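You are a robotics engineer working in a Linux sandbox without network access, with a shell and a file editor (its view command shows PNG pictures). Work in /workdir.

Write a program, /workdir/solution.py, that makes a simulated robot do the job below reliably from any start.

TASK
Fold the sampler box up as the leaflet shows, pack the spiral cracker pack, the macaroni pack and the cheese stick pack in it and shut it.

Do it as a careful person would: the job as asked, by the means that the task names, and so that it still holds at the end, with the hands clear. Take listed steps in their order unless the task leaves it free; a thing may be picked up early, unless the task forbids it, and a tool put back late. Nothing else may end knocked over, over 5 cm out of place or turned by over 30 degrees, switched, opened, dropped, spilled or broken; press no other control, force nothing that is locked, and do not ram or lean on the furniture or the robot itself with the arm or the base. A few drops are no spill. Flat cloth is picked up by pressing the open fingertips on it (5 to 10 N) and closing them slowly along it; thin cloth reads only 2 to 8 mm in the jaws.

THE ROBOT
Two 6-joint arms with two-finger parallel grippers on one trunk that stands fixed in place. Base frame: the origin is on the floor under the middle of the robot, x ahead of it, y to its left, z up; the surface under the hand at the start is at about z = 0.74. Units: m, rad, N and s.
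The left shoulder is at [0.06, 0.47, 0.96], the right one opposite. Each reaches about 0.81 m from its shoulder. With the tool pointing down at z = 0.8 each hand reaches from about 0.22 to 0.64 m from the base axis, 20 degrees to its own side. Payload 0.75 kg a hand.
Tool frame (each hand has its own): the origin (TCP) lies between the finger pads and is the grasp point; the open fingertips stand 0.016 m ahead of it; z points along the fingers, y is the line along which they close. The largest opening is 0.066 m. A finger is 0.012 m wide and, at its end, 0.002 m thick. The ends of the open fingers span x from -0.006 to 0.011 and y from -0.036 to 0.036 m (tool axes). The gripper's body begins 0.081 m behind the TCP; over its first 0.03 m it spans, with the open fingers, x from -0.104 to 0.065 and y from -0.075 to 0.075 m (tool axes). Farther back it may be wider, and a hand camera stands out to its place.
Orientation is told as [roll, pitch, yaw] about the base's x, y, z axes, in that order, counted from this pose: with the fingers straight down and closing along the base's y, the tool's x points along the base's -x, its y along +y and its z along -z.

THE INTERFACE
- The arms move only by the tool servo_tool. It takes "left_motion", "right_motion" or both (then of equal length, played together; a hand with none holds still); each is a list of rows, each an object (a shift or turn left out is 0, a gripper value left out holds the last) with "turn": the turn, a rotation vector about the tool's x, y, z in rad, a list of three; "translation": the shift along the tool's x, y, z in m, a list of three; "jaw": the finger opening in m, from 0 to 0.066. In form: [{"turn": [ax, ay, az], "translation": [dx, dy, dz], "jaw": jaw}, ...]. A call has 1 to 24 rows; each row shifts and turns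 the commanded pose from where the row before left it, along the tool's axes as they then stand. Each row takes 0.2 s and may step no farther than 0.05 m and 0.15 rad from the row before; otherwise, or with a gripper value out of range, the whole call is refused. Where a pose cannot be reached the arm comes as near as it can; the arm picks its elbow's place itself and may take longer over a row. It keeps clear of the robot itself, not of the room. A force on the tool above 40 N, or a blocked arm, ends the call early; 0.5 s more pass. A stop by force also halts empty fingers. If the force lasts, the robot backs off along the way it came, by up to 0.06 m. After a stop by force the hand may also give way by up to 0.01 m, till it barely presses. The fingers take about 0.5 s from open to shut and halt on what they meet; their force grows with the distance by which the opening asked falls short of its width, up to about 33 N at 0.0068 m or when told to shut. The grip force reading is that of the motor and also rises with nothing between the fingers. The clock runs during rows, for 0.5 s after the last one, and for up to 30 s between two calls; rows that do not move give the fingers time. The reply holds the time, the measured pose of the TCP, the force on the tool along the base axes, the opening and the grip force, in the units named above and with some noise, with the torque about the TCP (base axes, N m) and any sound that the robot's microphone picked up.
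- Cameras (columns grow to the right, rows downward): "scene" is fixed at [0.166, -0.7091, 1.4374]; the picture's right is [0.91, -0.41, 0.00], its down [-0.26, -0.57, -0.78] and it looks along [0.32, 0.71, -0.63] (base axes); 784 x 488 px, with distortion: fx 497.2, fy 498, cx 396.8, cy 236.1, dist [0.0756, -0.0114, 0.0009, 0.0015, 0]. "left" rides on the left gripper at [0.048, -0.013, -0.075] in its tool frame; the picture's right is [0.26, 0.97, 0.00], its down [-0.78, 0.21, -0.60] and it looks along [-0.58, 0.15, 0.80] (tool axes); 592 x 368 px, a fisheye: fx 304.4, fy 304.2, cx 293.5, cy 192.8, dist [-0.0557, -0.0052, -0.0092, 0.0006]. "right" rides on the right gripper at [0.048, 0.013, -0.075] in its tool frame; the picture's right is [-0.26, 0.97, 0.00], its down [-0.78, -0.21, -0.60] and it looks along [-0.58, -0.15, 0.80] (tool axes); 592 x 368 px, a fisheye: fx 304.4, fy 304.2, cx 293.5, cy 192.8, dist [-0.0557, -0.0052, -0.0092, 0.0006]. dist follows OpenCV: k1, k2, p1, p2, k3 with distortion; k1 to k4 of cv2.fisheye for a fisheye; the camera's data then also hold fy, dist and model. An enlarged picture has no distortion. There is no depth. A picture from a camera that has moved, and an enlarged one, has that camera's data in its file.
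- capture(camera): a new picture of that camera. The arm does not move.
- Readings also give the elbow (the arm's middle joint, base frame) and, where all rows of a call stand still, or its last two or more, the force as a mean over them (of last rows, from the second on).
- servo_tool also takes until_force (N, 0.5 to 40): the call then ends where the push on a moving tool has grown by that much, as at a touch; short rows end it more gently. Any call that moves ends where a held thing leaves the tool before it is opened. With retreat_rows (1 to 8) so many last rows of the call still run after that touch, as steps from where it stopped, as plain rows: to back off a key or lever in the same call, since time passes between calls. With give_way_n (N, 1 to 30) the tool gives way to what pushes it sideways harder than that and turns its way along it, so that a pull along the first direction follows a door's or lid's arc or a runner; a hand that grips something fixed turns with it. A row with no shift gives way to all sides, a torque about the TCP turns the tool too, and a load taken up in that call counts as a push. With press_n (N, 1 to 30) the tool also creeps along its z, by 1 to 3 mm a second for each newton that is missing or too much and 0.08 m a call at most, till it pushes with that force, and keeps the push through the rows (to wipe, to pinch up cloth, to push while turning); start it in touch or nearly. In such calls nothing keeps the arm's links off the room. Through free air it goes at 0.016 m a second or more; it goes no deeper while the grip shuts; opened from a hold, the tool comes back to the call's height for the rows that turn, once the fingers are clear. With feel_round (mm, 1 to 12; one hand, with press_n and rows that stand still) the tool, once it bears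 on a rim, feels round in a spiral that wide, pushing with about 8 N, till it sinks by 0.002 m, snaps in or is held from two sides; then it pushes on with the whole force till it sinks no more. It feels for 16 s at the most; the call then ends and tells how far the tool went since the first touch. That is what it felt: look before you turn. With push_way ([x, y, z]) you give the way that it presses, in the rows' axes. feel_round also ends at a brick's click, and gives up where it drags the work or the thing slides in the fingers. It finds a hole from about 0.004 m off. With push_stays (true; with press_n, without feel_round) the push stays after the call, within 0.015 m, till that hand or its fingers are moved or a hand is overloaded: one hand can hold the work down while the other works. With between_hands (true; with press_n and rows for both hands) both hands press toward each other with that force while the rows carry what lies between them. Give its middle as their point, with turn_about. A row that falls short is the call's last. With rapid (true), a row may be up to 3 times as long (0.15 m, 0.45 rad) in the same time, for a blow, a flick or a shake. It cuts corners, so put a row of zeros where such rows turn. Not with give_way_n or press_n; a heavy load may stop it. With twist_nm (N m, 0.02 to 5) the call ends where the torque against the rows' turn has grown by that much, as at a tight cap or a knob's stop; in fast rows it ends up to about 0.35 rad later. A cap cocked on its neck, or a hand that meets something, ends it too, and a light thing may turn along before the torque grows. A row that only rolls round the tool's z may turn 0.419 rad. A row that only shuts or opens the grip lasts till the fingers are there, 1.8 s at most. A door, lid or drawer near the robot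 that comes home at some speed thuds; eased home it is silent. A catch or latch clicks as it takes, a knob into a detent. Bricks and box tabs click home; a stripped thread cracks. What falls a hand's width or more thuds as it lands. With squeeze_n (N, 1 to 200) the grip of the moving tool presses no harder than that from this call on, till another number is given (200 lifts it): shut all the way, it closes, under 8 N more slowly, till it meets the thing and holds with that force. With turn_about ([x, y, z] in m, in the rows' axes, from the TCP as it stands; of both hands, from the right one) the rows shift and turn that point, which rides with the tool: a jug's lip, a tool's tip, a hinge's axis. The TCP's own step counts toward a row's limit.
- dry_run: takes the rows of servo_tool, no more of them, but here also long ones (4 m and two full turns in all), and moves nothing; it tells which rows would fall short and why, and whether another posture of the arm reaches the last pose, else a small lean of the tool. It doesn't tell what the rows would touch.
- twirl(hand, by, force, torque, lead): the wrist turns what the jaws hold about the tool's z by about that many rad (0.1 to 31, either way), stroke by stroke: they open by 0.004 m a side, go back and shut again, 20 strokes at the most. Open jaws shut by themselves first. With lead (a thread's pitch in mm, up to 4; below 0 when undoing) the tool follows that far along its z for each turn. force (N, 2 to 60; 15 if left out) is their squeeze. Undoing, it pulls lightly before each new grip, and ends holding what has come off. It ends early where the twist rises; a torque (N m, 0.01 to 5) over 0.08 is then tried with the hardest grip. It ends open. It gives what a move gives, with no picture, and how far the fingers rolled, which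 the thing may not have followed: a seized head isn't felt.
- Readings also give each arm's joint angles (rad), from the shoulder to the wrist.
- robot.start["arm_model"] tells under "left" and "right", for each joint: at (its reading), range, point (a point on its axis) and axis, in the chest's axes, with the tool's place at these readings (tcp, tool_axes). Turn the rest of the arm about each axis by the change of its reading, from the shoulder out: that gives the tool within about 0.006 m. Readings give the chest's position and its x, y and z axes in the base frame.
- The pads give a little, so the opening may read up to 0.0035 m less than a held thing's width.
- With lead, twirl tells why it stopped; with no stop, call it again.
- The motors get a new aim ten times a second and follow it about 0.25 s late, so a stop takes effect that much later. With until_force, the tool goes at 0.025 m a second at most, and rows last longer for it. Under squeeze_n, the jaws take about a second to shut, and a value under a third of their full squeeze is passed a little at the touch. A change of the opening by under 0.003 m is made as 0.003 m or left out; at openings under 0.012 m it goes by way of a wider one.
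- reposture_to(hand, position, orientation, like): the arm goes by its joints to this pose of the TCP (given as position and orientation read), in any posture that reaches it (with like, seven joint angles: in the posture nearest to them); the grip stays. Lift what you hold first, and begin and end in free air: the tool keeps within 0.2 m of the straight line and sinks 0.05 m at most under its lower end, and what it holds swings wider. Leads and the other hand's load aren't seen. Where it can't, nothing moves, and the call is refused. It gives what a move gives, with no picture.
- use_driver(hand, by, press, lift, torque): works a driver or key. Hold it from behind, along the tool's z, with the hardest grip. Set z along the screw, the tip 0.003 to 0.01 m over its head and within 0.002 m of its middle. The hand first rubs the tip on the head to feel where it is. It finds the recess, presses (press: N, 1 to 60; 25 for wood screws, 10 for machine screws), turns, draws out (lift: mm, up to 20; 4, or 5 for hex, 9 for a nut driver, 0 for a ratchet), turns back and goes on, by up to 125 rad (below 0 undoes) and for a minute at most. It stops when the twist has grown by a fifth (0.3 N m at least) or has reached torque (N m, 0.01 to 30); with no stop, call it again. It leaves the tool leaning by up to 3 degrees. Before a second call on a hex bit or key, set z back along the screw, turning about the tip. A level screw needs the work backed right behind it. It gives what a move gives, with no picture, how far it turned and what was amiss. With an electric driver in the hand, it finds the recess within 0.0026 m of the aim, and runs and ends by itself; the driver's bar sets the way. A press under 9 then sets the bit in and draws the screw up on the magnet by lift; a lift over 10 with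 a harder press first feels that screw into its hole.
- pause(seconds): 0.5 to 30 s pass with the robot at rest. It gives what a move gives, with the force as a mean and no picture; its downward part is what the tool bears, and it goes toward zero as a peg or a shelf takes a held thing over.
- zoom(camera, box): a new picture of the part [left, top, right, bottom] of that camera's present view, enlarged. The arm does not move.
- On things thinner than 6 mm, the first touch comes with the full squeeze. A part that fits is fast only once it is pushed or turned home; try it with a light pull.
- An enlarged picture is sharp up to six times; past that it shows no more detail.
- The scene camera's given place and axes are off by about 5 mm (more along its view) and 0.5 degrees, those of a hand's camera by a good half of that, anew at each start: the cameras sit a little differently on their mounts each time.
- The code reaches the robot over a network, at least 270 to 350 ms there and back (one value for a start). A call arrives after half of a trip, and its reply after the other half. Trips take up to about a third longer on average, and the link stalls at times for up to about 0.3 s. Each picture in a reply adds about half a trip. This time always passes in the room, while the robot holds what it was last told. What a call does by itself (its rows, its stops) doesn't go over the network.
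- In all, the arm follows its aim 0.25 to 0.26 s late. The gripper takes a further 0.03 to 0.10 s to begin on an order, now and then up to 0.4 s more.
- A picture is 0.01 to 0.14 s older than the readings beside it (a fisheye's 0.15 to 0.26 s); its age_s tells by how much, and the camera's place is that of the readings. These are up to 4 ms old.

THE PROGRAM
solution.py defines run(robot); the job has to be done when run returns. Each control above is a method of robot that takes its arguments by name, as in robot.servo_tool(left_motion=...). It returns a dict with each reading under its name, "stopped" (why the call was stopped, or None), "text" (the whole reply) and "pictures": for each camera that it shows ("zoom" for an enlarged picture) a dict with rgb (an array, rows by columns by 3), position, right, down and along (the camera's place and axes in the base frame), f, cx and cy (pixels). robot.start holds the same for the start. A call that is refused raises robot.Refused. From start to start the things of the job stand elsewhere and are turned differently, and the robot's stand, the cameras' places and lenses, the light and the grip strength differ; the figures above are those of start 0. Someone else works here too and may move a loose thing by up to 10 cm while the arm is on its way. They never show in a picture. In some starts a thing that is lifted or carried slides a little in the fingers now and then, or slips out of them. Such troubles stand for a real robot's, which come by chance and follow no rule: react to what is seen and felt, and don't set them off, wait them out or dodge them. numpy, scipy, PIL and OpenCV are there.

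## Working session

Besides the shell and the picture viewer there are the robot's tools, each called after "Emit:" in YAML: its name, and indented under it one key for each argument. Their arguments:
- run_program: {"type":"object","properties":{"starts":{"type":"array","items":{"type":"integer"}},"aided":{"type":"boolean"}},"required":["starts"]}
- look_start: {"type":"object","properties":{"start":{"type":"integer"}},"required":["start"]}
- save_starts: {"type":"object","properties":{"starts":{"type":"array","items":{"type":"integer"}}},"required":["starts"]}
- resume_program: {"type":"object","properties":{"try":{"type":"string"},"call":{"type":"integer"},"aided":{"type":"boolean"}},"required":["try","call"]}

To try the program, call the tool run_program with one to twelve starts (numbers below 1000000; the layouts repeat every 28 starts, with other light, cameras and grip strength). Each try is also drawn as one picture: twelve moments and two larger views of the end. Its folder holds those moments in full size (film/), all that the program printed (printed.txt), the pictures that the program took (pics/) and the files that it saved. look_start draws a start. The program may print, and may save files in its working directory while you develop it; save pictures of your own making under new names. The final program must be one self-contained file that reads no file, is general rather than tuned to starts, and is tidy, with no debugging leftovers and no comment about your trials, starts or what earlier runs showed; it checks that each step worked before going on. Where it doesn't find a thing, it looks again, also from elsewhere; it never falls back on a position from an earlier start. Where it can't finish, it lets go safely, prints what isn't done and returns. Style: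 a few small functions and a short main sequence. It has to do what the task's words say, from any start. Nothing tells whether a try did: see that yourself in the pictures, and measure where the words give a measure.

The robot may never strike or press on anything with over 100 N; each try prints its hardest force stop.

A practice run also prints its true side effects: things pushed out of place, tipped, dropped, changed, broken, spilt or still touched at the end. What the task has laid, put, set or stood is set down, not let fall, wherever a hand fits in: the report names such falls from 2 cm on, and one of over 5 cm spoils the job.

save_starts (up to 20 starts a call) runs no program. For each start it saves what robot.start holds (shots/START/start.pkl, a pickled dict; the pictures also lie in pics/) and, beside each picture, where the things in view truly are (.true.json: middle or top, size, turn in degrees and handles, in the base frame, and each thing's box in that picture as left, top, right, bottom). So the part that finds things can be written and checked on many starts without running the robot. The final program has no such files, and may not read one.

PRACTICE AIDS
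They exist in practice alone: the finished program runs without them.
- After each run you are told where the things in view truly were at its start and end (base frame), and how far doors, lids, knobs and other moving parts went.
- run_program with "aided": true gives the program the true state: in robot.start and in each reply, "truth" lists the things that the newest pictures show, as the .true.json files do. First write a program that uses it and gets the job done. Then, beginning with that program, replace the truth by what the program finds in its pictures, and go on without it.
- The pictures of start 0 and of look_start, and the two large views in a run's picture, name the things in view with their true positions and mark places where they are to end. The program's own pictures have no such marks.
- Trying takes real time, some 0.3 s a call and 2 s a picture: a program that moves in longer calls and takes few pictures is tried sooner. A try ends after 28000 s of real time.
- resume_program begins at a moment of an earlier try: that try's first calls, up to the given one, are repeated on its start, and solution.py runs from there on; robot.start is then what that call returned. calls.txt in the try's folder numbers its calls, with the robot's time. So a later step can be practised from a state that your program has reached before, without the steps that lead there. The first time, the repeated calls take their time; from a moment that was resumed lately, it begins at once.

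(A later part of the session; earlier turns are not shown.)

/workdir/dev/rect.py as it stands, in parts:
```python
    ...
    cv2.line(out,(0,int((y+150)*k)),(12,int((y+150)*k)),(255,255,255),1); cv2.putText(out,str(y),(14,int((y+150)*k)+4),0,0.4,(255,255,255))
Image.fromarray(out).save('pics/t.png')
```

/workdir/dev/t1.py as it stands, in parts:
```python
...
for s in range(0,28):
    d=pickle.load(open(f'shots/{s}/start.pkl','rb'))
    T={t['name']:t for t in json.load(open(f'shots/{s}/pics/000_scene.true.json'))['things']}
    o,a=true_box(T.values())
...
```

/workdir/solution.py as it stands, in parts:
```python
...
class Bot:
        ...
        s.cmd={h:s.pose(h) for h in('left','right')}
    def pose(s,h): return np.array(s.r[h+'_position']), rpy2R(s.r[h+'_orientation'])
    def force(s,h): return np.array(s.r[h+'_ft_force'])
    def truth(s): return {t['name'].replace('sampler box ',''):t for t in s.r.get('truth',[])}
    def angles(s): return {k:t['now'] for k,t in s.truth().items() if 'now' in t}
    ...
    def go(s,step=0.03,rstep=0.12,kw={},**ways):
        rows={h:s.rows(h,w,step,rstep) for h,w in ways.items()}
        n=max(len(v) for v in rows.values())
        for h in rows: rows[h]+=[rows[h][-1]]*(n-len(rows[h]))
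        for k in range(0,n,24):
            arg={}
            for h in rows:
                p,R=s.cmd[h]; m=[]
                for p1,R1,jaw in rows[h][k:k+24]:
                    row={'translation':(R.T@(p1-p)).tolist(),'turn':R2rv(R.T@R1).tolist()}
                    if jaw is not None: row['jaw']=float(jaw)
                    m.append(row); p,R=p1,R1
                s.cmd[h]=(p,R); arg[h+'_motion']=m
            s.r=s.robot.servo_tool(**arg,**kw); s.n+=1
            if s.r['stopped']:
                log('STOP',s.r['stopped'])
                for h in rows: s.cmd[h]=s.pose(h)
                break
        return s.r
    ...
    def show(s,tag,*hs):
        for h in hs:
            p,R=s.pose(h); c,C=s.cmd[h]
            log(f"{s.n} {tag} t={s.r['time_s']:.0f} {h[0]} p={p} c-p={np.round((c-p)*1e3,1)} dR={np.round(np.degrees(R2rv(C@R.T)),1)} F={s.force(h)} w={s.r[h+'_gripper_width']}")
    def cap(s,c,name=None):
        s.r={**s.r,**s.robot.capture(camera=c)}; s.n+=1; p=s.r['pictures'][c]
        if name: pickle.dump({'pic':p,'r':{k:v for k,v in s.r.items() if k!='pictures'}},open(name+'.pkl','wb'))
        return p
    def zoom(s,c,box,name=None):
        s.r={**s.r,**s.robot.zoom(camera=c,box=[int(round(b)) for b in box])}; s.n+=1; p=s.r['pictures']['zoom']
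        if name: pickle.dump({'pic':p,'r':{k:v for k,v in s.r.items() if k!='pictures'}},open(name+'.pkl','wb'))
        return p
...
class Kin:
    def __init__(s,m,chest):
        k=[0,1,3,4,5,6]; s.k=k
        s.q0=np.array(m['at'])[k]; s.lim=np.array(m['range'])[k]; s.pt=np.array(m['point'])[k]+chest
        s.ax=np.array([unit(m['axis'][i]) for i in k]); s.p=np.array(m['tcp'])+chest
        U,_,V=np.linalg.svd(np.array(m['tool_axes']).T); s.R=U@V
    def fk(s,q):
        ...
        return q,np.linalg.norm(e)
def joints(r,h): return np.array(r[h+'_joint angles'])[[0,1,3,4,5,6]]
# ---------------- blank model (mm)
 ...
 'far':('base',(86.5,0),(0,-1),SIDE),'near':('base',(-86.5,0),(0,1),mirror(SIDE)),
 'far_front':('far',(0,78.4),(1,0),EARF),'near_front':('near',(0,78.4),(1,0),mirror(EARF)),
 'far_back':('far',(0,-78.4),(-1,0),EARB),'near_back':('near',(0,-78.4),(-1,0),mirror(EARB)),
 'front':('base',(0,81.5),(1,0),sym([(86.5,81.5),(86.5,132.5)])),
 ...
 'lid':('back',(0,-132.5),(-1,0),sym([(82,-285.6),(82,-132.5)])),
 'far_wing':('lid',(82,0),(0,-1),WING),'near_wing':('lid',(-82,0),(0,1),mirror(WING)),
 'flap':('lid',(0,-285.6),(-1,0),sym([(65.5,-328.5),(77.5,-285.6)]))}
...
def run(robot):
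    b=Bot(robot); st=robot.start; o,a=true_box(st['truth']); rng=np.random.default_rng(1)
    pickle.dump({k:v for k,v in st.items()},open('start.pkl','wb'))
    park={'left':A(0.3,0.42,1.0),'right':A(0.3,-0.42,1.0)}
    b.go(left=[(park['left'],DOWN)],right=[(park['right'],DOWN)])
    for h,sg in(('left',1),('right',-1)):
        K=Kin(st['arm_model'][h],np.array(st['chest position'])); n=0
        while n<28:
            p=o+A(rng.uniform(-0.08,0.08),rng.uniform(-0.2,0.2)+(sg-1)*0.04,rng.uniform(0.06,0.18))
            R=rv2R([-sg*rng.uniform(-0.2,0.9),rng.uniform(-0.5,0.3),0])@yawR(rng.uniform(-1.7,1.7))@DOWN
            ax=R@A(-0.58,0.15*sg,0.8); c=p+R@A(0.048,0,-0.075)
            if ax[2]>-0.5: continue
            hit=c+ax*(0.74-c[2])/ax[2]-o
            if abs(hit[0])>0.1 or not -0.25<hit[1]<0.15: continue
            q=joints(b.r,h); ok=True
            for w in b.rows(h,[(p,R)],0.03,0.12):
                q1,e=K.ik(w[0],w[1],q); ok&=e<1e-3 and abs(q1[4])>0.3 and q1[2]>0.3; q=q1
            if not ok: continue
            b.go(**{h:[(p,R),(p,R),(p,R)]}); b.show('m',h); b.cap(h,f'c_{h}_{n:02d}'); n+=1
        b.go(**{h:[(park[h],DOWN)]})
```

```bash
cd /workdir; cat > dev/core.py <<'E'
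import numpy as np, pickle, cv2
from scipy.spatial.transform import Rotation as Rot
np.set_printoptions(precision=4, suppress=True, linewidth=200)
DOWN=np.diag([-1.,1,-1]); TABLE=0.74; TIP=0.016; HANDS=('left','right')
def log(*a):
    with open('log.txt','a') as f: print(*a,file=f)
A=lambda *a: np.array(a,float)
def rv2R(v): return cv2.Rodrigues(np.asarray(v,float))[0]
def R2rv(R): return Rot.from_matrix(R).as_rotvec()
def rpy2R(o): return Rot.from_euler('xyz',o).as_matrix()@DOWN
def unit(v): v=np.asarray(v,float); return v/np.linalg.norm(v)
def yawR(a): return rv2R([0,0,a])
def frame(z,y):
    z=unit(z); y=np.asarray(y,float); y=unit(y-z*(y@z)); return np.column_stack([np.cross(y,z),y,z])
def T_(p,R=np.eye(3)):
    T=np.eye(4); T[:3,:3]=R; T[:3,3]=p; return T
def about(p,v): R=rv2R(v); return T_(p-R@p,R)
def app(T,P): return np.asarray(P)@T[:3,:3].T+T[:3,3]
inv=np.linalg.inv
def gap(T,U): return np.r_[T[:3,3]-U[:3,3],R2rv(T[:3,:3]@U[:3,:3].T)]
def nudge(T,x): return T_(T[:3,3]+x[:3],rv2R(x[3:])@T[:3,:3])
def flatT(b): return T_([b[0],b[1],TABLE],yawR(b[2]))
# ---------------- cameras
def camT(c): return T_(c['position'],np.column_stack([c['right'],c['down'],c['along']]))
def project(c,T,P):
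    X=(np.asarray(P)-T[:3,3])@T[:3,:3]; m=c.get('model'); k=c.get('dist')
    if m=='fisheye':
        r=np.hypot(X[:,0],X[:,1])+1e-12; t=np.minimum(np.arctan2(r,X[:,2]),1.4); t2=t*t
        d=t*(1+t2*(k[0]+t2*(k[1]+t2*(k[2]+t2*k[3]))))/r; x,y=X[:,0]*d,X[:,1]*d
    else:
        z=np.maximum(X[:,2],0.5*np.hypot(X[:,0],X[:,1])); x,y=X[:,0]/z,X[:,1]/z
        if m:
            r2=x*x+y*y; d=1+r2*(k[0]+r2*(k[1]+r2*k[4]))
            x,y=x*d+2*k[2]*x*y+k[3]*(r2+2*x*x),y*d+k[2]*(r2+2*y*y)+2*k[3]*x*y
    return np.column_stack([c['f']*x+c['cx'],c.get('fy',c['f'])*y+c['cy']])
# ---------------- arm
class Arm:
    SIGMA=np.r_[[0.06]*6,[0.004]*3,0.01,0.01,0.003,[0.002]*3,[0.005]*3]
    def __init__(s,name,start):
        m=start['arm_model'][name]; chest=np.array(start['chest position']); k=[0,1,3,4,5,6]; s.name=name
        s.q0=np.array(m['at'])[k]; s.lim=np.array(m['range'])[k]; s.pt=np.array(m['point'])[k]+chest
        s.ax=np.array([unit(m['axis'][i]) for i in k]); U,_,V=np.linalg.svd(np.array(m['tool_axes']).T); s.T=T_(m['tcp']+chest,U@V)
        s.x=np.zeros(18); s.read(start); s.cmd=s.told; s.qc=s.q
    def read(s,r):
        s.q=np.array(r[s.name+'_joint angles'])[[0,1,3,4,5,6]]; s.told=T_(r[s.name+'_position'],rpy2R(r[s.name+'_orientation']))
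        s.force=np.array(r.get(s.name+'_mean force',r[s.name+'_ft_force'])); s.width=r[s.name+'_gripper_width']
    def fk(s,q,x=None):
        R=np.eye(3); t=np.zeros(3); ax=[]; pt=[]
        if x is not None: q=q+x[:6]; R=rv2R(x[9:12]); t=s.pt[1]-R@s.pt[1]+x[6:9]
        for a,p,d in zip(s.ax,s.pt,q-s.q0):
            ax.append(R@a); pt.append(R@p+t); E=rv2R(a*d); t=t+R@(p-E@p); R=R@E
        return T_(t,R)@s.T,np.array(ax),np.array(pt)
    def ik(s,T,q,x=None,n=40):
        q=np.array(q,float)
        for i in range(n):
            U,ax,pt=s.fk(q,x); e=np.r_[T[:3,3]-U[:3,3],0.2*cv2.Rodrigues(T[:3,:3]@U[:3,:3].T)[0].ravel()]
            if np.linalg.norm(e)<5e-5: break
            J=np.c_[np.cross(ax,U[:3,3]-pt),0.2*ax].T; d=J.T@np.linalg.solve(J@J.T+2e-5*np.eye(6),e)
            q=np.clip(q+d*min(1,0.4/np.abs(d).max()),s.lim[:,0]+0.04,s.lim[:,1]-0.04)
        return q,np.linalg.norm(e)
    def true(s): return s.fk(s.q,s.x)[0]
    def tip(s): return s.true()@T_([0,0,TIP])
    def camera(s,q,mount,x): return s.fk(q,x)[0]@nudge(mount,x[12:])
# ---------------- blank model (mm)
def mirror(P): return [(-u,v) for u,v in P[::-1]]
def sym(P): return P+mirror(P)
SIDE=[(86.5,-78.4),(138,-78.4),(138,78.4),(86.5,78.4)]
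EARF=[(89.5,78.4),(136.1,78.4),(136.1,117.3),(126,138),(89.5,138)]
EARB=[(89.5,-137),(126,-137),(136.1,-117),(136.1,-78.4),(89.5,-78.4)]
WING=[(82.6,-279.3),(125.3,-262.8),(125.3,-186.3),(119,-173.3),(112,-161.2),(103,-149.8),(91,-140.6),(82.6,-139.5)]
PANELS={ # parent, hinge point, axis, outline (counter-clockwise)
 'base':(None,(0,0),(1,0),sym([(86.5,-81.5),(86.5,81.5)])),
 'far':('base',(86.5,0),(0,-1),SIDE),'near':('base',(-86.5,0),(0,1),mirror(SIDE)),
 'far_front':('far',(0,78.4),(1,0),EARF),'near_front':('near',(0,78.4),(1,0),mirror(EARF)),
 'far_back':('far',(0,-78.4),(-1,0),EARB),'near_back':('near',(0,-78.4),(-1,0),mirror(EARB)),
 'front':('base',(0,81.5),(1,0),sym([(86.5,81.5),(86.5,132.5)])),
 'top':('front',(0,132.5),(1,0),sym([(83.3,132.5),(83.3,139.5)])),
 'inner':('top',(0,139.5),(1,0),sym([(83.3,139.5),(80.4,188.4),(64,188.4),(63,191.4),(31,191.4),(30,188.4)])),
 'back':('base',(0,-81.5),(-1,0),sym([(86.5,-132.5),(86.5,-81.5)])),
 'lid':('back',(0,-132.5),(-1,0),sym([(82.6,-286),(82.6,-132.5)])),
 'far_wing':('lid',(82,0),(0,-1),WING),'near_wing':('lid',(-82,0),(0,1),mirror(WING)),
 'flap':('lid',(0,-285.6),(-1,0),sym([(65.5,-328.5),(77.4,-286)]))}
def flat_mask(res,pad=0.05):
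    o=A(-0.14-pad,-0.33-pad); im=np.zeros((int((0.28+2*pad)/res),int((0.525+2*pad)/res)),np.uint8)
    for _,_,_,P in PANELS.values(): cv2.fillPoly(im,[np.round((np.array(P)/1000-o)[:,::-1]/res*16).astype(np.int32)],1,shift=4)
    return im,o
def flat_outline(step=0.005):
    im,o=flat_mask(0.0005); pts=[]
    for _,_,_,P in PANELS.values():
        P=np.array(P)/1000
        for a,b in zip(P,np.roll(P,-1,0)):
            L=np.linalg.norm(b-a); t=(b-a)/L; n=A(t[1],-t[0])
            if L<0.008: continue
            for d in np.arange(0.004,L-0.003,step):
                p=a+t*d; ij=np.round((p+n*np.array([[0.002],[0.005],[0.008]])-o)/0.0005).astype(int)
                if not im[ij[:,0],ij[:,1]].any(): pts.append([*p,0.003,*n,0])
    pts=np.array(pts); return pts[:,:3],pts[:,3:]
OUTLINE=flat_outline()
CARD=A(0.27,-0.17)
def chroma(rgb):
    im=rgb.astype(np.float32)+1; return np.log(im[...,[0,2]]/im[...,1:2])
def table_colour(rgb):
    im=cv2.blur(rgb,(5,5)); c=chroma(im)[(im[...,1]>70)&(im.max(2)<245)]
    H,ex,ey=np.histogram2d(c[:,0],c[:,1],bins=100,range=[[-0.4,0.6],[-0.8,0.2]]); H=cv2.GaussianBlur(H,(0,0),1.5)
    S=H[:-27,17:]*np.sqrt(H[27:,:-17]); i=np.unravel_index(S.argmax(),S.shape); m=A(ex[i[0]],ey[i[1]+17])+0.005
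    return np.median(c[np.linalg.norm(c-m,axis=1)<0.04],0)
def sample(im,px):
    return cv2.remap(im,px[...,0].astype(np.float32),px[...,1].astype(np.float32),cv2.INTER_LINEAR,borderValue=0)
class View:
    def __init__(s,c,arm=None):
        s.c=c; s.rgb=c['rgb']; s.arm=arm; s.tab=table_colour(s.rgb); g=s.rgb[...,1].astype(np.float32)
        s.G=cv2.GaussianBlur(g,(0,0),0.7); s.F=cv2.GaussianBlur(((chroma(s.rgb)-s.tab)@(CARD/(CARD@CARD))).astype(np.float32)*g,(0,0),0.7)
        if arm: s.q=arm.q; s.mount=inv(arm.told)@camT(c)
def coarse_blank(views,poses,z=0.743):
    res=0.004; xs,ys=np.arange(-0.1,0.95,res),np.arange(-0.8,0.8,res); X,Y=np.meshgrid(xs,ys,indexing='ij')
    P=np.c_[X.ravel(),Y.ravel(),np.full(X.size,z)]; M=0
    for v,T in zip(views,poses):
        im=cv2.blur(v.rgb,(3,3)); d=chroma(im)-v.tab; lit=im[...,1]>55
        lab=(lit&(np.linalg.norm(d-CARD,axis=2)<0.09)).astype(np.float32)-(lit&(np.linalg.norm(d,axis=2)<0.09))
        d=P-T[:3,3]; M=M+sample(lab,project(v.c,T,P).reshape(*X.shape,2))*(d@T[:3,2]>0.3*np.linalg.norm(d,axis=1)).reshape(X.shape)
    T,o=flat_mask(res); T=T.astype(np.float32)*2-1; n=2*int(0.4/res)+1; best=(-1e9,)
    g=(np.stack(np.meshgrid(np.arange(n),np.arange(n),indexing='ij'),-1)-n//2)*res
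    for a in np.radians(np.arange(-54,40,3)):
        K=sample(T,((g@yawR(a)[:2,:2]-o)/res)[...,::-1]); S=cv2.filter2D(M.astype(np.float32),-1,K,borderType=cv2.BORDER_CONSTANT)
        i=np.unravel_index(S.argmax(),S.shape)
        if S[i]>best[0]: best=(S[i],xs[i[0]],ys[i[1]],a)
    return np.array(best[1:])
def find_edges(v,T,P,N,reach):
    c=v.c; u=project(c,T,P); n=project(c,T,P+N*1e-3)-u; t=project(c,T,P+np.cross([0,0,1],N)*1e-3)-u
    t/=np.linalg.norm(t,axis=1)[:,None]+1e-9; m=t[:,::-1]*[1,-1]; n=m*np.sign((m*n).sum(1))[:,None]
    k=np.arange(-reach-8,reach+8.1,0.5); px=u[:,None]+n[:,None]*k[None,:,None]
    f=sum(sample(v.F,px+t[:,None]*j) for j in(-1,0,1))/3; g=sample(v.G,px); s=f/np.maximum(g,30)
    w=16; idx=np.arange(w,len(k)-w); d=f[:,idx-2]-f[:,idx+2]
    ok=(np.abs(s[:,idx-6]-1)<0.35)&(np.abs(s[:,idx-12]-1)<0.35)&(s[:,idx+12]<0.45)&(np.maximum(g[:,idx+12],g[:,idx+16])>0.62*g[:,idx-8])&(g[:,idx-8]>50)
    sc=d*ok*(1-0.3*np.abs(k[idx])/reach); j=sc.argmax(1); r=np.arange(len(P)); j1=np.clip(j,1,len(idx)-2)
    a,b,e=d[r,j1-1],d[r,j1],d[r,j1+1]; off=k[idx][j1]+0.5*np.clip((a-e)/(2*(a-2*b+e)-1e-6),-1,1)
    front=(P-T[:3,3])@T[:3,2]>0.25*np.linalg.norm(P-T[:3,3],axis=1)
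    return u+n*off[:,None],n,(sc[r,j]>0.2*g[r,idx[j]-8])&(sc[r,j]>0)&front
def fit_camera(v,T,reaches,sig=(0.02,0.1)):
    """camera pose in the flat blank's frame and its information matrix"""
    P,N=OUTLINE; x=np.zeros(6); W0=np.diag(1/np.repeat(sig,3)**2)
    for reach in reaches:
        q,n,ok=find_edges(v,nudge(T,x),P,N,reach); q,n,Q=q[ok],n[ok],P[ok]
        if ok.sum()<25: return None
        res=lambda x:((project(v.c,nudge(T,x),Q)-q)*n).sum(1)
        for it in range(5):
            r=res(x); J=np.column_stack([(res(x+e*1e-5)-r)/1e-5 for e in np.eye(6)]); sc=max(0.4,reach/5*0.7**it)
            w=1/(1+(r/sc)**2)**2/sc**2; H=J.T@(J*w[:,None]); x=x-np.linalg.solve(H+W0,J.T@(w*r)+W0@x)
    good=(np.abs(r)<0.8).sum()
    return (nudge(T,x),inv(inv(H/3+W0/100)+np.diag([2e-4]*3+[1e-3]*3)**2),good) if good>=25 and good>0.6*len(r) else None
class Rig:
    def __init__(s,robot):
        s.robot=robot; st=robot.start; s.arms={h:Arm(h,st) for h in HANDS}; s.r=st; s.n=0; s.rec=[]
        s.scene=st['pictures']['scene']; s.scene_x=np.zeros(6); s.views=[]; s.places=[]
    def __getitem__(s,h): return s.arms[h]
    @property
    def box(s): return flatT(s.places[-1])
    def take(s,r):
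        s.r=r; s.n+=1
        for a in s.arms.values(): a.read(r)
    def look(s,name):
        r=s.robot.capture(camera=name); s.n+=1; s.r['truth']=r.get('truth'); return View(r['pictures'][name],s.arms.get(name))
    def cam(s,v,x=None):
        if v.arm: return v.arm.camera(v.q,v.mount,v.arm.x if x is None else x)
        return nudge(camT(v.c),s.scene_x if x is None else x)
    def add(s,v,reaches):
        v.place=len(s.places)-1; v.fit=fit_camera(v,inv(s.box)@s.cam(v),reaches); s.views.append(v); return v.fit
    def solve(s):
        parts=[s['left'].x,s['right'].x,s.scene_x,*s.places]; at=np.cumsum([0]+[len(p) for p in parts])
        W0=np.diag(np.r_[Arm.SIGMA,Arm.SIGMA,[0.007]*3,[0.007]*3,[1e3]*3*len(s.places)]**-2); x=np.concatenate(parts)
        for it in range(6):
            H=W0.copy(); g=W0@np.r_[x[:42],0*x[42:]]
            for v in s.views:
                if not v.fit: continue
                k=HANDS.index(v.arm.name) if v.arm else 2; I=np.r_[at[k]:at[k+1],at[3+v.place]:at[4+v.place]]
                err=lambda y:gap(inv(flatT(y[-3:]))@s.cam(v,y[:-3]),v.fit[0])
                e=err(x[I]); J=np.column_stack([(err(x[I]+d*1e-6)-e)/1e-6 for d in np.eye(len(I))]); v.chi=e@v.fit[1]@e
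                W=v.fit[1]/(1+v.chi/(20*10**max(0,3-it))); H[np.ix_(I,I)]+=J.T@W@J; g[I]+=J.T@W@e
            x=x-np.linalg.solve(H,g)
        for k,p in enumerate(parts): p[:]=x[at[k]:at[k+1]]
        s.cov=inv(H)
    def refit(s):
        for v in s.views: v.fit=fit_camera(v,inv(flatT(s.places[v.place]))@s.cam(v),(4,3,2),sig=(0.003,0.015))
        s.solve()
    # ---- motion
    def plan(s,a,way,step,rstep):
        """joint rows (motor angles) along straight lines through true tip poses"""
        q=a.qc; U=a.fk(q,a.x)[0]@T_([0,0,TIP]); out=[]
        for w in way:
            T,jaw=(w,None) if isinstance(w,np.ndarray) else w; d=gap(T,U)
            n=int(max(1,np.ceil(np.linalg.norm(d[:3])/step),np.ceil(np.linalg.norm(d[3:])/rstep)))
            for i in range(1,n+1):
                q,e=a.ik(nudge(U,d*i/n)@T_([0,0,-TIP]),q,a.x); out.append((q,jaw))
                if e>1e-3: log('UNREACHABLE',a.name,T[:3,3],round(e,4),np.round(q,2))
            U=T
        return out
    def play(s,rows,**kw):
        n=max(len(v) for v in rows.values())
        for h in rows: rows[h]=rows[h]+[rows[h][-1]]*(n-len(rows[h]))
        for k in range(0,n,24):
            arg={}; before={h:s[h].qc for h in rows}
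            for h in rows:
                a=s[h]; m=[]
                for q,jaw in rows[h][k:k+24]:
                    T=a.fk(q)[0]; D=inv(a.cmd)@T; row={'translation':D[:3,3].tolist(),'turn':R2rv(D[:3,:3]).tolist()}
                    if jaw is not None: row['jaw']=float(jaw)
                    m.append(row); a.cmd=T; a.qc=q
                arg[h+'_motion']=m
            s.take(s.robot.servo_tool(**arg,**kw))
            s.rec.append({h:(before[h],[q for q,_ in rows[h][k:k+24]],s[h].q,s[h].force) for h in rows})
            if s.r['stopped']:
                log('STOP',s.r['stopped'])
                for h in rows: s[h].cmd=s[h].told; s[h].qc=s[h].q
                break
    def go(s,step=0.03,rstep=0.12,kw={},**ways): s.play({h:s.plan(s[h],w if isinstance(w,list) else [w],step,rstep) for h,w in ways.items()},**kw)
    def settle(s,tol=0.001,n=4,**T):
        for i in range(n):
            rows={}
            for h in T:
                a=s[h]; e=gap(T[h],a.tip())
                if np.linalg.norm(e[:3])>tol or np.linalg.norm(e[3:])>0.03: rows[h]=[(a.qc+a.ik(T[h]@T_([0,0,-TIP]),a.q,a.x)[0]-a.q,None)]
            if not rows: break
            s.play(rows)
    # ---- dev
    def truth(s): return {t['name'].replace('sampler box ',''):t for t in s.r.get('truth') or []}
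    def angles(s): return ' '.join(f"{k.replace('right ','N.').replace('left ','F.').replace(' wall','').replace(' ','')}={t['now']:.0f}" for k,t in sorted(s.truth().items()) if abs(t.get('now',0))>=1)
    def show(s,tag,*hs):
        line=f"{s.n} {tag} t={s.r['time_s']:.0f}"
        for h in hs:
            a=s[h]; B=inv(s.box); p=(B@a.tip())[:3,3]; c=(B@a.fk(a.qc,a.x)[0]@T_([0,0,TIP]))[:3,3]
            line+=f" | {h[0]} {np.round(p*1e3,1)} c{np.round((c-p)*1e3).astype(int)} F{np.round(B[:3,:3]@a.force).astype(int)}"
        b=s.truth().get('sampler box'); log(line,'|',s.angles(),(b['centre'],b['yaw']) if b else '',s.r.get('sound',''))
    def zoom_at(s,P,size):
        cam=s.scene; T=camT(cam); u=project(cam,T,np.array([P]))[0]; h=size/((P-T[:3,3])@T[:3,2])*cam['f']/2; s.n+=1
        return s.robot.zoom(camera='scene',box=[int(x) for x in(max(0,u[0]-h*1.6),max(0,u[1]-h),min(784,u[0]+h*1.6),min(488,u[1]+h))])
    def save(s,name):
        rb=s.robot; s.robot=None; pickle.dump(todict(s),open(f'{name}.pkl','wb')); s.robot=rb; log('SAVED',name,'at call',s.n)
def todict(s):
    return dict({k:v for k,v in s.__dict__.items() if k not in('arms','views')},arms={h:a.__dict__ for h,a in s.arms.items()},views=[dict(v.__dict__,arm=v.arm.name if v.arm else None) for v in s.views])
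def load(robot,path):
    d=pickle.load(open(path,'rb')); s=Rig.__new__(Rig); s.__dict__.update(d); s.robot=robot; s.arms={}; s.views=[]
    for h,a in d['arms'].items(): s.arms[h]=Arm.__new__(Arm); s.arms[h].__dict__.update(a)
    for w in d['views']: v=View.__new__(View); v.__dict__.update(w,arm=s.arms.get(w['arm'])); s.views.append(v)
    return s
def aim(h,eye,target,roll):
    """tip pose whose camera, at eye, looks at target; roll 0 has the camera on the robot's side"""
    sg=1 if h=='left' else -1; M=frame(A(-0.58,0.15*sg,0.8),A(0.26*sg,0.97,0)); z=unit(target-eye)
    R=frame(z,yawR(roll)@A(0,1,0))@M.T; return T_(eye+R@A(-0.048,0.013*sg,0.075+TIP),R)
def reachable(a,T,q=None):
    q,e=a.ik(T@T_([0,0,-TIP]),a.qc if q is None else q,a.x); return e<1e-3 and q[2]>0.3 and abs(q[4])>0.3 and abs(q[5])<2.8 and abs(q[3])<1.6
PARK={'left':T_([0.3,0.42,1.0],DOWN),'right':T_([0.3,-0.42,1.0],DOWN)}
def calibrate(rig):
    rig.go(**PARK); v=rig.look('scene'); rig.places.append(coarse_blank([v],[rig.cam(v)])); rig.add(v,(10,6,4,3)); rig.solve(); rng=np.random.default_rng(0)
    for h,sg in(('left',1),('right',-1)):
        a=rig[h]; done=[]
        for k in range(8):
            cand=[]
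            while len(cand)<25:
                tgt=app(rig.box,A(rng.uniform(-0.03,0.03),rng.uniform(-0.05,0.08) if sg>0 else rng.uniform(-0.2,0.0),0))
                eye=tgt+A(rng.uniform(-0.2,0.08),sg*rng.uniform(-0.05,0.25),rng.uniform(0.17,0.27)); T=aim(h,eye,tgt,rng.uniform(-1.7,1.7))
                if reachable(a,T,a.q0) and T[2,3]>0.82 and T[2,2]<-0.45 and T[0,3]>0.27: cand.append((a.ik(T@T_([0,0,-TIP]),a.q0,a.x)[0],T))
            w=A(2,2,1.5,1.5,1.5,0.6)
            q,T=max(cand,key=lambda c:min(np.linalg.norm((c[0]-d)*w) for d in done) if done else c[1][2,3]); done.append(q)
            rig.go(**{h:[T,T]}); f=rig.add(rig.look(h),(40,25,15,8,4,3) if k<3 else (15,8,4,3)); rig.solve()
        rig.go(**{h:PARK[h]})
    rig.refit()
    log('cal',[(v.fit[2],round(v.chi,1)) if v.fit else None for v in rig.views],rig.places[-1],'\n',np.round(rig['left'].x*1e3),'\n',np.round(rig['right'].x*1e3))
E
cat dev/core.py > solution.py; cat >> solution.py <<'E'
def run(robot):
    rig=Rig(robot); calibrate(rig); rig.save('cal')
E
cat > dev/l.sh <<'E'
#!/bin/bash
d=$(ls -dt /workdir/runs/* | head -1); echo $d $(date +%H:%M); cat $d/log.txt | cut -c1-${1:-220} | tail -${2:-80}
E
chmod +x dev/l.sh
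```

```text
(no output)
```

Emit:
run_program:
  starts: [13]
  aided: true

```text
start 13: the program crashed; ended at 53 s after 24 calls; force stops 0; side effects: sampler leaflet is still touched; picture: runs/008_start13/film.png
truly, at the start (base frame, m): sampler box middle [0.411, 0.001, 0.741], turned -179.0 degrees; spiral cracker pack middle [0.624, 0.186, 0.754], turned 34.0 degrees; sampler box inside top [0.411, -0.001, 0.743], turned -179.0 degrees; macaroni pack middle [0.476, 0.299, 0.754], turned 73.0 degrees; cheese stick pack middle [0.37, -0.385, 0.754], turned -119.0 degrees; sampler box right back ear middle [0.301, -0.107, 0.741], turned to 0.0 degrees (shut 90.0, open 0.0); sampler box back wall middle [0.413, -0.106, 0.741], turned to -0.0 degrees (shut 90.0, open 0.0); sampler box right side middle [0.299, -0.001, 0.741], turned to 0.0 degrees (shut 90.0, open 0.0); sampler box right lid wing middle [0.312, -0.213, 0.741], turned to 0.0 degrees (shut 90.0, open 0.0); sampler box lid middle [0.414, -0.208, 0.741], turned to 0.0 degrees (shut 90.0, open 0.0); sampler box right front ear middle [0.298, 0.107, 0.741], turned to -0.0 degrees (shut 90.0, open 0.0); sampler box inner wall middle [0.409, 0.166, 0.741], turned to -0.0 degrees (shut 90.0, open 0.0); sampler box wall top middle [0.409, 0.137, 0.741], turned to -0.0 degrees (shut 90.0, open 0.0); sampler box front wall middle [0.41, 0.108, 0.741], turned to -0.0 degrees (shut 90.0, open 0.0); sampler box left back ear middle [0.525, -0.104, 0.741], turned to 0.0 degrees (shut 90.0, open 0.0); sampler box leaflet middle [0.641, -0.124, 0.89], turned -90.0 degrees
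truly, at the end (base frame, m): sampler box middle [0.411, 0.001, 0.741], turned -179.0 degrees; spiral cracker pack middle [0.624, 0.186, 0.754], turned 34.0 degrees; sampler box inside top [0.411, -0.001, 0.743], turned -179.0 degrees; macaroni pack middle [0.476, 0.299, 0.754], turned 73.0 degrees; cheese stick pack middle [0.37, -0.385, 0.754], turned -119.0 degrees; sampler box back wall middle [0.413, -0.106, 0.741], turned to -0.0 degrees (shut 90.0, open 0.0); sampler box left back ear middle [0.525, -0.104, 0.741], turned to 0.0 degrees (shut 90.0, open 0.0); sampler box lid middle [0.414, -0.208, 0.741], turned to 0.0 degrees (shut 90.0, open 0.0); sampler box leaflet middle [0.644, -0.124, 0.89], turned -89.0 degrees; sampler box left lid wing middle [0.516, -0.21, 0.741], turned to 0.0 degrees (shut 90.0, open 0.0); sampler box left side middle [0.523, 0.002, 0.741], turned to 0.0 degrees (shut 90.0, open 0.0); sampler box right lid wing middle [0.312, -0.213, 0.741], turned to 0.0 degrees (shut 90.0, open 0.0); sampler box lid flap middle [0.415, -0.306, 0.741], turned to 0.0 degrees (shut 90.0, open 0.0); sampler box right back ear middle [0.301, -0.107, 0.741], turned to 0.0 degrees (shut 90.0, open 0.0); sampler box right side middle [0.299, -0.001, 0.741], turned to 0.0 degrees (shut 90.0, open 0.0); sampler box front wall middle [0.41, 0.108, 0.741], turned to -0.0 degrees (shut 90.0, open 0.0)
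truly, parts that move: sampler box right back ear turns from 90 (shut) to 0 (open) degrees: 0 at the start, 0 to 0 on the way, 0 at the end; sampler box back wall turns from 90 (shut) to 0 (open) degrees: -0 at the start, -0 to -0 on the way, -0 at the end; sampler box right side turns from 90 (shut) to 0 (open) degrees: 0 at the start, 0 to 0 on the way, 0 at the end; sampler box right lid wing turns from 90 (shut) to 0 (open) degrees: 0 at the start, 0 to 0 on the way, 0 at the end; sampler box lid turns from 90 (shut) to 0 (open) degrees: 0 at the start, 0 to 0 on the way, 0 at the end; sampler box right front ear turns from 90 (shut) to 0 (open) degrees: -0 at the start, -0 to -0 on the way, -0 at the end; sampler box inner wall turns from 90 (shut) to 0 (open) degrees: -0 at the start, -0 to -0 on the way, -0 at the end; sampler box wall top turns from 90 (shut) to 0 (open) degrees: -0 at the start, -0 to -0 on the way, -0 at the end
Traceback (most recent call last):
  File "solution.py", line 269, in run
    rig=Rig(robot); calibrate(rig); rig.save('cal')
                    ~~~~~~~~~^^^^^
  File "solution.py", line 264, in calibrate
    rig.go(**{h:[T,T]}); f=rig.add(rig.look(h),(40,25,15,8,4,3) if k<3 else (15,8,4,3)); rig.solve()
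    ~~~~~~^^^^^^^^^^^^^
  File "solution.py", line 215, in go
    def go(s,step=0.03,rstep=0.12,kw={},**ways): s.play({h:s.plan(s[h],w if isinstance(w,list) else [w],step,rstep) for h,w in ways.items()},**kw)
                                                 ~~~~~~^^^^^^^^^^^^^^^^^^^^^^^^^^^^^^^^^^^^^^^^^^^^^^^^^^^^^^^^^^^^^^^^^^^^^^^^^^^^^^^^^^^^^^^^^^^
  File "solution.py", line 209, in play
    s.take(s.robot.servo_tool(**arg,**kw))
           ~~~~~~~~~~~~~~~~~~^^^^^^^^^^^^
Refused: row 14 steps farther than a row can; nothing moved
```

```bash
/workdir/dev/l.sh 400
```

```text
/workdir/runs/008_start13 16:42
UNREACHABLE right [ 0.3644 -0.1489  0.8887] 0.0857 [0.5  1.18 0.22 0.69 2.16 0.8 ]
UNREACHABLE right [ 0.3644 -0.1489  0.8887] 0.0856 [0.53 1.07 0.47 0.55 2.1  0.61]
UNREACHABLE right [ 0.3644 -0.1489  0.8887] 0.0887 [0.56 1.03 0.47 0.46 2.07 0.51]
UNREACHABLE right [ 0.3644 -0.1489  0.8887] 0.093 [0.6  1.02 0.47 0.38 2.06 0.42]
UNREACHABLE right [ 0.3644 -0.1489  0.8887] 0.0976 [0.63 1.01 0.47 0.29 2.04 0.32]
UNREACHABLE right [ 0.3644 -0.1489  0.8887] 0.102 [0.67 1.01 0.47 0.2  2.04 0.22]
UNREACHABLE right [ 0.3644 -0.1489  0.8887] 0.1057 [0.71 1.01 0.47 0.11 2.03 0.13]
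UNREACHABLE right [ 0.3644 -0.1489  0.8887] 0.1085 [0.75 1.01 0.47 0.02 2.04 0.03]
UNREACHABLE right [ 0.3644 -0.1489  0.8887] 0.1101 [ 0.78  1.01  0.47 -0.08  2.04 -0.07]
UNREACHABLE right [ 0.3644 -0.1489  0.8887] 0.1107 [ 0.82  1.01  0.47 -0.17  2.06 -0.18]
UNREACHABLE right [ 0.3644 -0.1489  0.8887] 0.1104 [ 0.86  1.02  0.47 -0.27  2.08 -0.28]
UNREACHABLE right [ 0.3644 -0.1489  0.8887] 0.0485 [ 0.9   1.18  0.21 -0.39  2.16 -0.43]
UNREACHABLE right [ 0.3644 -0.1489  0.8887] 0.0822 [ 0.94  1.15  0.36 -0.49  2.16 -0.52]
UNREACHABLE right [ 0.3644 -0.1489  0.8887] 0.0063 [ 0.98  1.05  0.6  -0.51  2.16 -0.54]
```

```bash
cd /workdir
cat > dev/t7.py <<'E'
import sys,json; sys.path.insert(0,'dev')
from core import *
from PIL import Image
def true_box(things):
    import lib0; o,a=lib0.true_box(things); return A(o[0],o[1],a)
tiles=[]
for s in [2,3,12,14,16,23,24,15]:
    d=pickle.load(open(f'shots/{s}/start.pkl','rb')); th=json.load(open(f'shots/{s}/pics/000_scene.true.json'))['things']
    v=View(d['pictures']['scene']); B=flatT(true_box(th)); T=B@fit_camera(v,inv(B)@camT(v.c),(10,6,4,3))[0]
    xs,ys=np.arange(0.9,0.1,-0.002),np.arange(0.85,-0.95,-0.002); X,Y=np.meshgrid(xs,ys,indexing='ij')
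    im=sample(v.rgb,project(v.c,T,np.c_[X.ravel(),Y.ravel(),np.full(X.size,0.74)]).reshape(*X.shape,2)).copy()
    for x in np.arange(0.2,0.9,0.1): cv2.line(im,(0,int((0.9-x)/0.002)),(900,int((0.9-x)/0.002)),(0,255,255),1); cv2.putText(im,'%.1f'%x,(0,int((0.9-x)/0.002)),0,0.4,(255,0,0))
    cv2.line(im,(425,0),(425,400),(0,255,255),1); cv2.putText(im,str(s),(40,20),0,0.7,(255,0,0))
    tiles.append(im[:400,:900])
Image.fromarray(np.vstack([np.hstack(tiles[i:i+2]) for i in range(0,8,2)])).resize((1440,1280)).save('pics/t.png')
E
python3 dev/t7.py
```

```text
(no output)
```

View /workdir/pics/t.png

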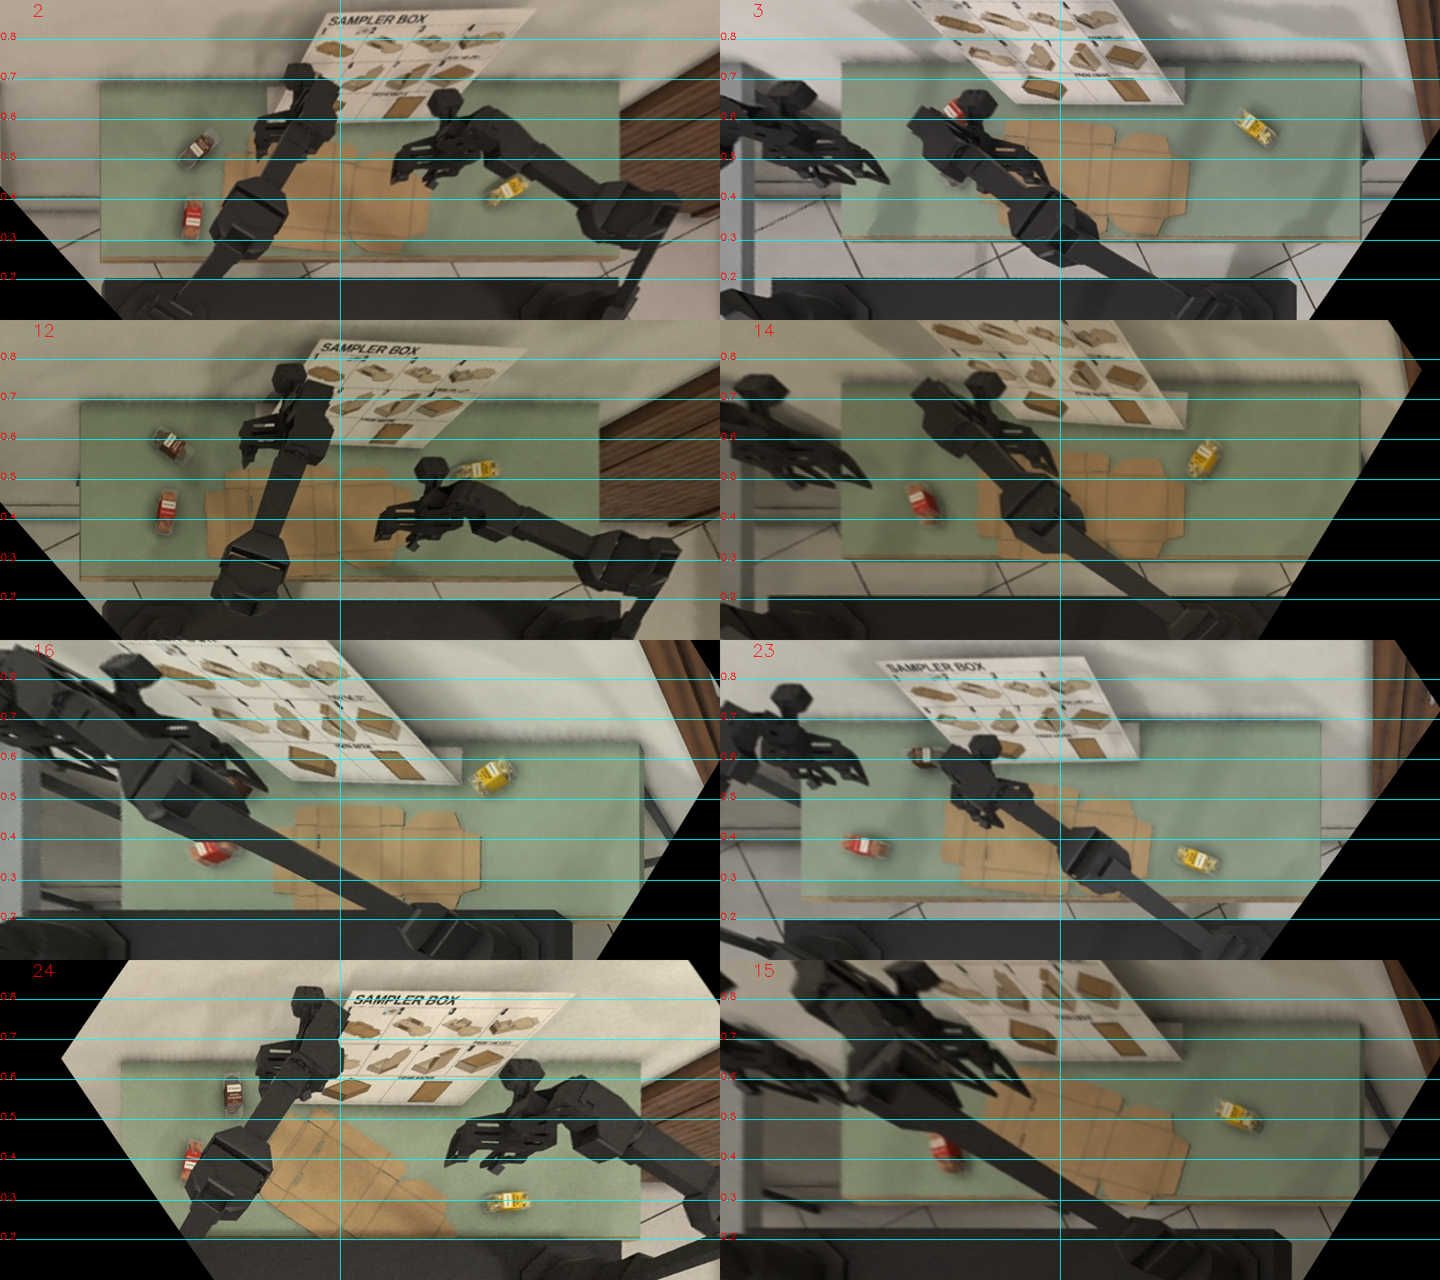

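```bash
cd /workdir
python3 - <<'E'
s=open('dev/core.py').read()
s=s.replace("class Rig:\n",'''def hand_points(w):
    """points on the hand's hull in the tip's frame"""
    box=lambda xs,ys,ds:[(x,y,-d) for x in xs for y in ys for d in ds]; P=[]
    for d in np.arange(0,0.091,0.01):
        x=min(0.005+0.27*d,0.025)
        for y in(w/2+0.1*d,w/2+min(0.002+0.4*d,0.026)): P+=box((-x,0,x),(-y,y),(d,))
    P+=box((-0.022,0.022),np.linspace(-0.075,0.075,7),(0.091,0.125))+box((0.04,0.066),(-0.026,0.026),(0.08,0.105))
    P+=box((-0.05,-0.08,-0.108),(-0.025,0.025),(0.107,0.16))+box((-0.032,0.032),(-0.03,0.03),(0.15,0.19,0.23))
    return np.array(P)
def table_edge(views,poses):
    xs,ys=np.arange(0.1,0.95,0.002),np.arange(-0.6,0.6,0.004); X,Y=np.meshgrid(xs,ys,indexing='ij'); M=0
    for v,T in zip(views,poses):
        im=cv2.blur(v.rgb,(3,3)); lab=(np.linalg.norm(chroma(im)-v.tab,axis=2)<0.08)&(im[...,1]>45)
        M=M+sample(lab.astype(np.float32),project(v.c,T,np.c_[X.ravel(),Y.ravel(),np.full(X.size,TABLE)]).reshape(*X.shape,2)).sum(1)
    f=np.minimum(M,40); S=np.convolve(f-20,np.ones(220),'valid'); return xs[S.argmax()]
class Rig:
''')
s=s.replace("    def go(s,step",'''    def cloud(s,a,q,w=0.066):
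        T,_,pt=a.fk(q,a.x); k=np.linspace(0,1,6)[:,None]
        return app(T@T_([0,0,TIP]),hand_points(w)),pt[2]+(pt[4]-pt[2])*k
    def clearance(s,a,q,floor=TABLE,w=0.066):
        P,F=s.cloud(a,q,w); b=s[HANDS[a.name=='left']]; Q,G=s.cloud(b,b.qc,b.width); D=lambda P,Q:np.linalg.norm(P[:,None]-Q,axis=2).min()
        leaf=lambda P:(s.edge+0.325+0.3*np.minimum(P[:,2]-TABLE,0.35)-P[:,0]).min()
        return min(P[:,2].min()-floor,leaf(P),leaf(F)-0.04,np.maximum(P[:,0]-0.185,P[:,2]-0.84).min(),D(P,Q)-0.012,D(P,G)-0.045,D(F,Q)-0.045,D(F,G)-0.08)
    def posture(s,a,T):
        """motor angles for a tip pose, with the wrist unflipped"""
        best=None
        for roll in(0,-2,2):
            q,e=a.ik(T@T_([0,0,-TIP]),np.r_[0.7,0.6,1.4,0,0.9,roll],a.x)
            if best is None or e+(q[4]<0)*0.01<best[1]-1e-4: best=q,e+(q[4]<0)*0.01
            if best[1]<1e-3: break
        return best
    def joint_rows(s,a,q0,q1):
        n=1
        while True:
            Q=[q0+(q1-q0)*i/n for i in range(n+1)]; T=[a.fk(q)[0] for q in Q]; d=np.array([gap(U,V) for U,V in zip(T,T[1:])])
            k=max(np.linalg.norm(d[:,:3],axis=1).max()/0.04,np.linalg.norm(d[:,3:],axis=1).max()/0.14,np.abs(q1-q0).max()/n/0.2)
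            if k<=1: return Q[1:]
            n=max(n+1,int(n*k))
    def route(s,a,T,floor):
        q1,e=s.posture(a,T); q0=a.qc
        if e>1e-3: log('UNREACHABLE transit',a.name,T[:3,3],e,q1)
        need=min(0.012,s.clearance(a,q0,floor)-0.002,s.clearance(a,q1,floor)-0.002); best=None
        lift=lambda q,k:q+k*A(0,-0.35,0.2,0,0.15,0)
        for via in([],[lift((q0+q1)/2,0.6)],[lift(q0,0.6),lift(q1,0.6)],[lift(q0,1.3),lift(q1,1.3)]):
            Q=[q0,*via,q1]; rows=sum((s.joint_rows(a,u,v) for u,v in zip(Q,Q[1:])),[]); c=min(s.clearance(a,q,floor) for q in rows)
            if best is None or c>best[0]: best=c,rows
            if c>=need: break
        if best[0]<need: log('TIGHT route',a.name,best[0],need)
        return best[1]
    def travel(s,floor=0.80,jaw=None,**T):
        rows={h:[(q,jaw) for q in s.route(s[h],T[h],floor)] for h in T}; s.play({h:r+r[-1:] for h,r in rows.items()})
    def go(s,step''')
s=s.replace("""    rig.go(**PARK); v=rig.look('scene'); rig.places.append(coarse_blank([v],[rig.cam(v)])); rig.add(v,(10,6,4,3)); rig.solve(); rng=np.random.default_rng(0)""","""    rig.go(**PARK); v=rig.look('scene'); rig.places.append(coarse_blank([v],[rig.cam(v)])); rig.add(v,(10,6,4,3)); rig.solve(); rng=np.random.default_rng(0)
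    rig.edge=table_edge([v],[rig.cam(v)])""")
s=s.replace("""                if reachable(a,T,a.q0) and T[2,3]>0.82 and T[2,2]<-0.45 and T[0,3]>0.27: cand.append((a.ik(T@T_([0,0,-TIP]),a.q0,a.x)[0],T))""","""                if T[2,2]>-0.45: continue
                q,e=rig.posture(a,T)
                if e<1e-3 and q[2]>0.4 and q[4]>0.35 and abs(q[3])<1.3 and abs(q[5])<2.6 and rig.clearance(a,q,0.78)>0.035: cand.append((q,T))""")
s=s.replace("rig.go(**{h:[T,T]}); f=rig.add","rig.travel(**{h:T}); f=rig.add").replace("rig.go(**{h:PARK[h]})","rig.travel(**{h:PARK[h]})")
s=s.replace("    rig.refit()\n    log('cal',","    rig.refit(); rig.edge=table_edge(rig.views,[rig.cam(v) for v in rig.views])\n    log('cal',rig.edge,")
open('dev/core.py','w').write(s)
E
cat > dev/t8.py <<'E'
import sys,json,time; sys.path.insert(0,'dev')
from core import *
out=[]
for s in range(28):
    d=pickle.load(open(f'shots/{s}/start.pkl','rb')); v=View(d['pictures']['scene']); out.append(round(table_edge([v],[camT(v.c)]),3))
print(out)
E
python3 dev/t8.py | sed 's/np.float64//g'
cat dev/core.py > solution.py; cat >> solution.py <<'E'
def run(robot):
    rig=Rig(robot); calibrate(rig); rig.save('cal')
E
```

```text
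[(0.322), (0.316), (0.266), (0.318), (0.29), (0.304), (0.266), (0.206), (0.212), (0.252), (0.314), (0.244), (0.256), (0.248), (0.304), (0.3), (0.212), (0.298), (0.302), (0.302), (0.372), (0.228), (0.296), (0.252), (0.198), (0.264), (0.266), (0.362)]
```

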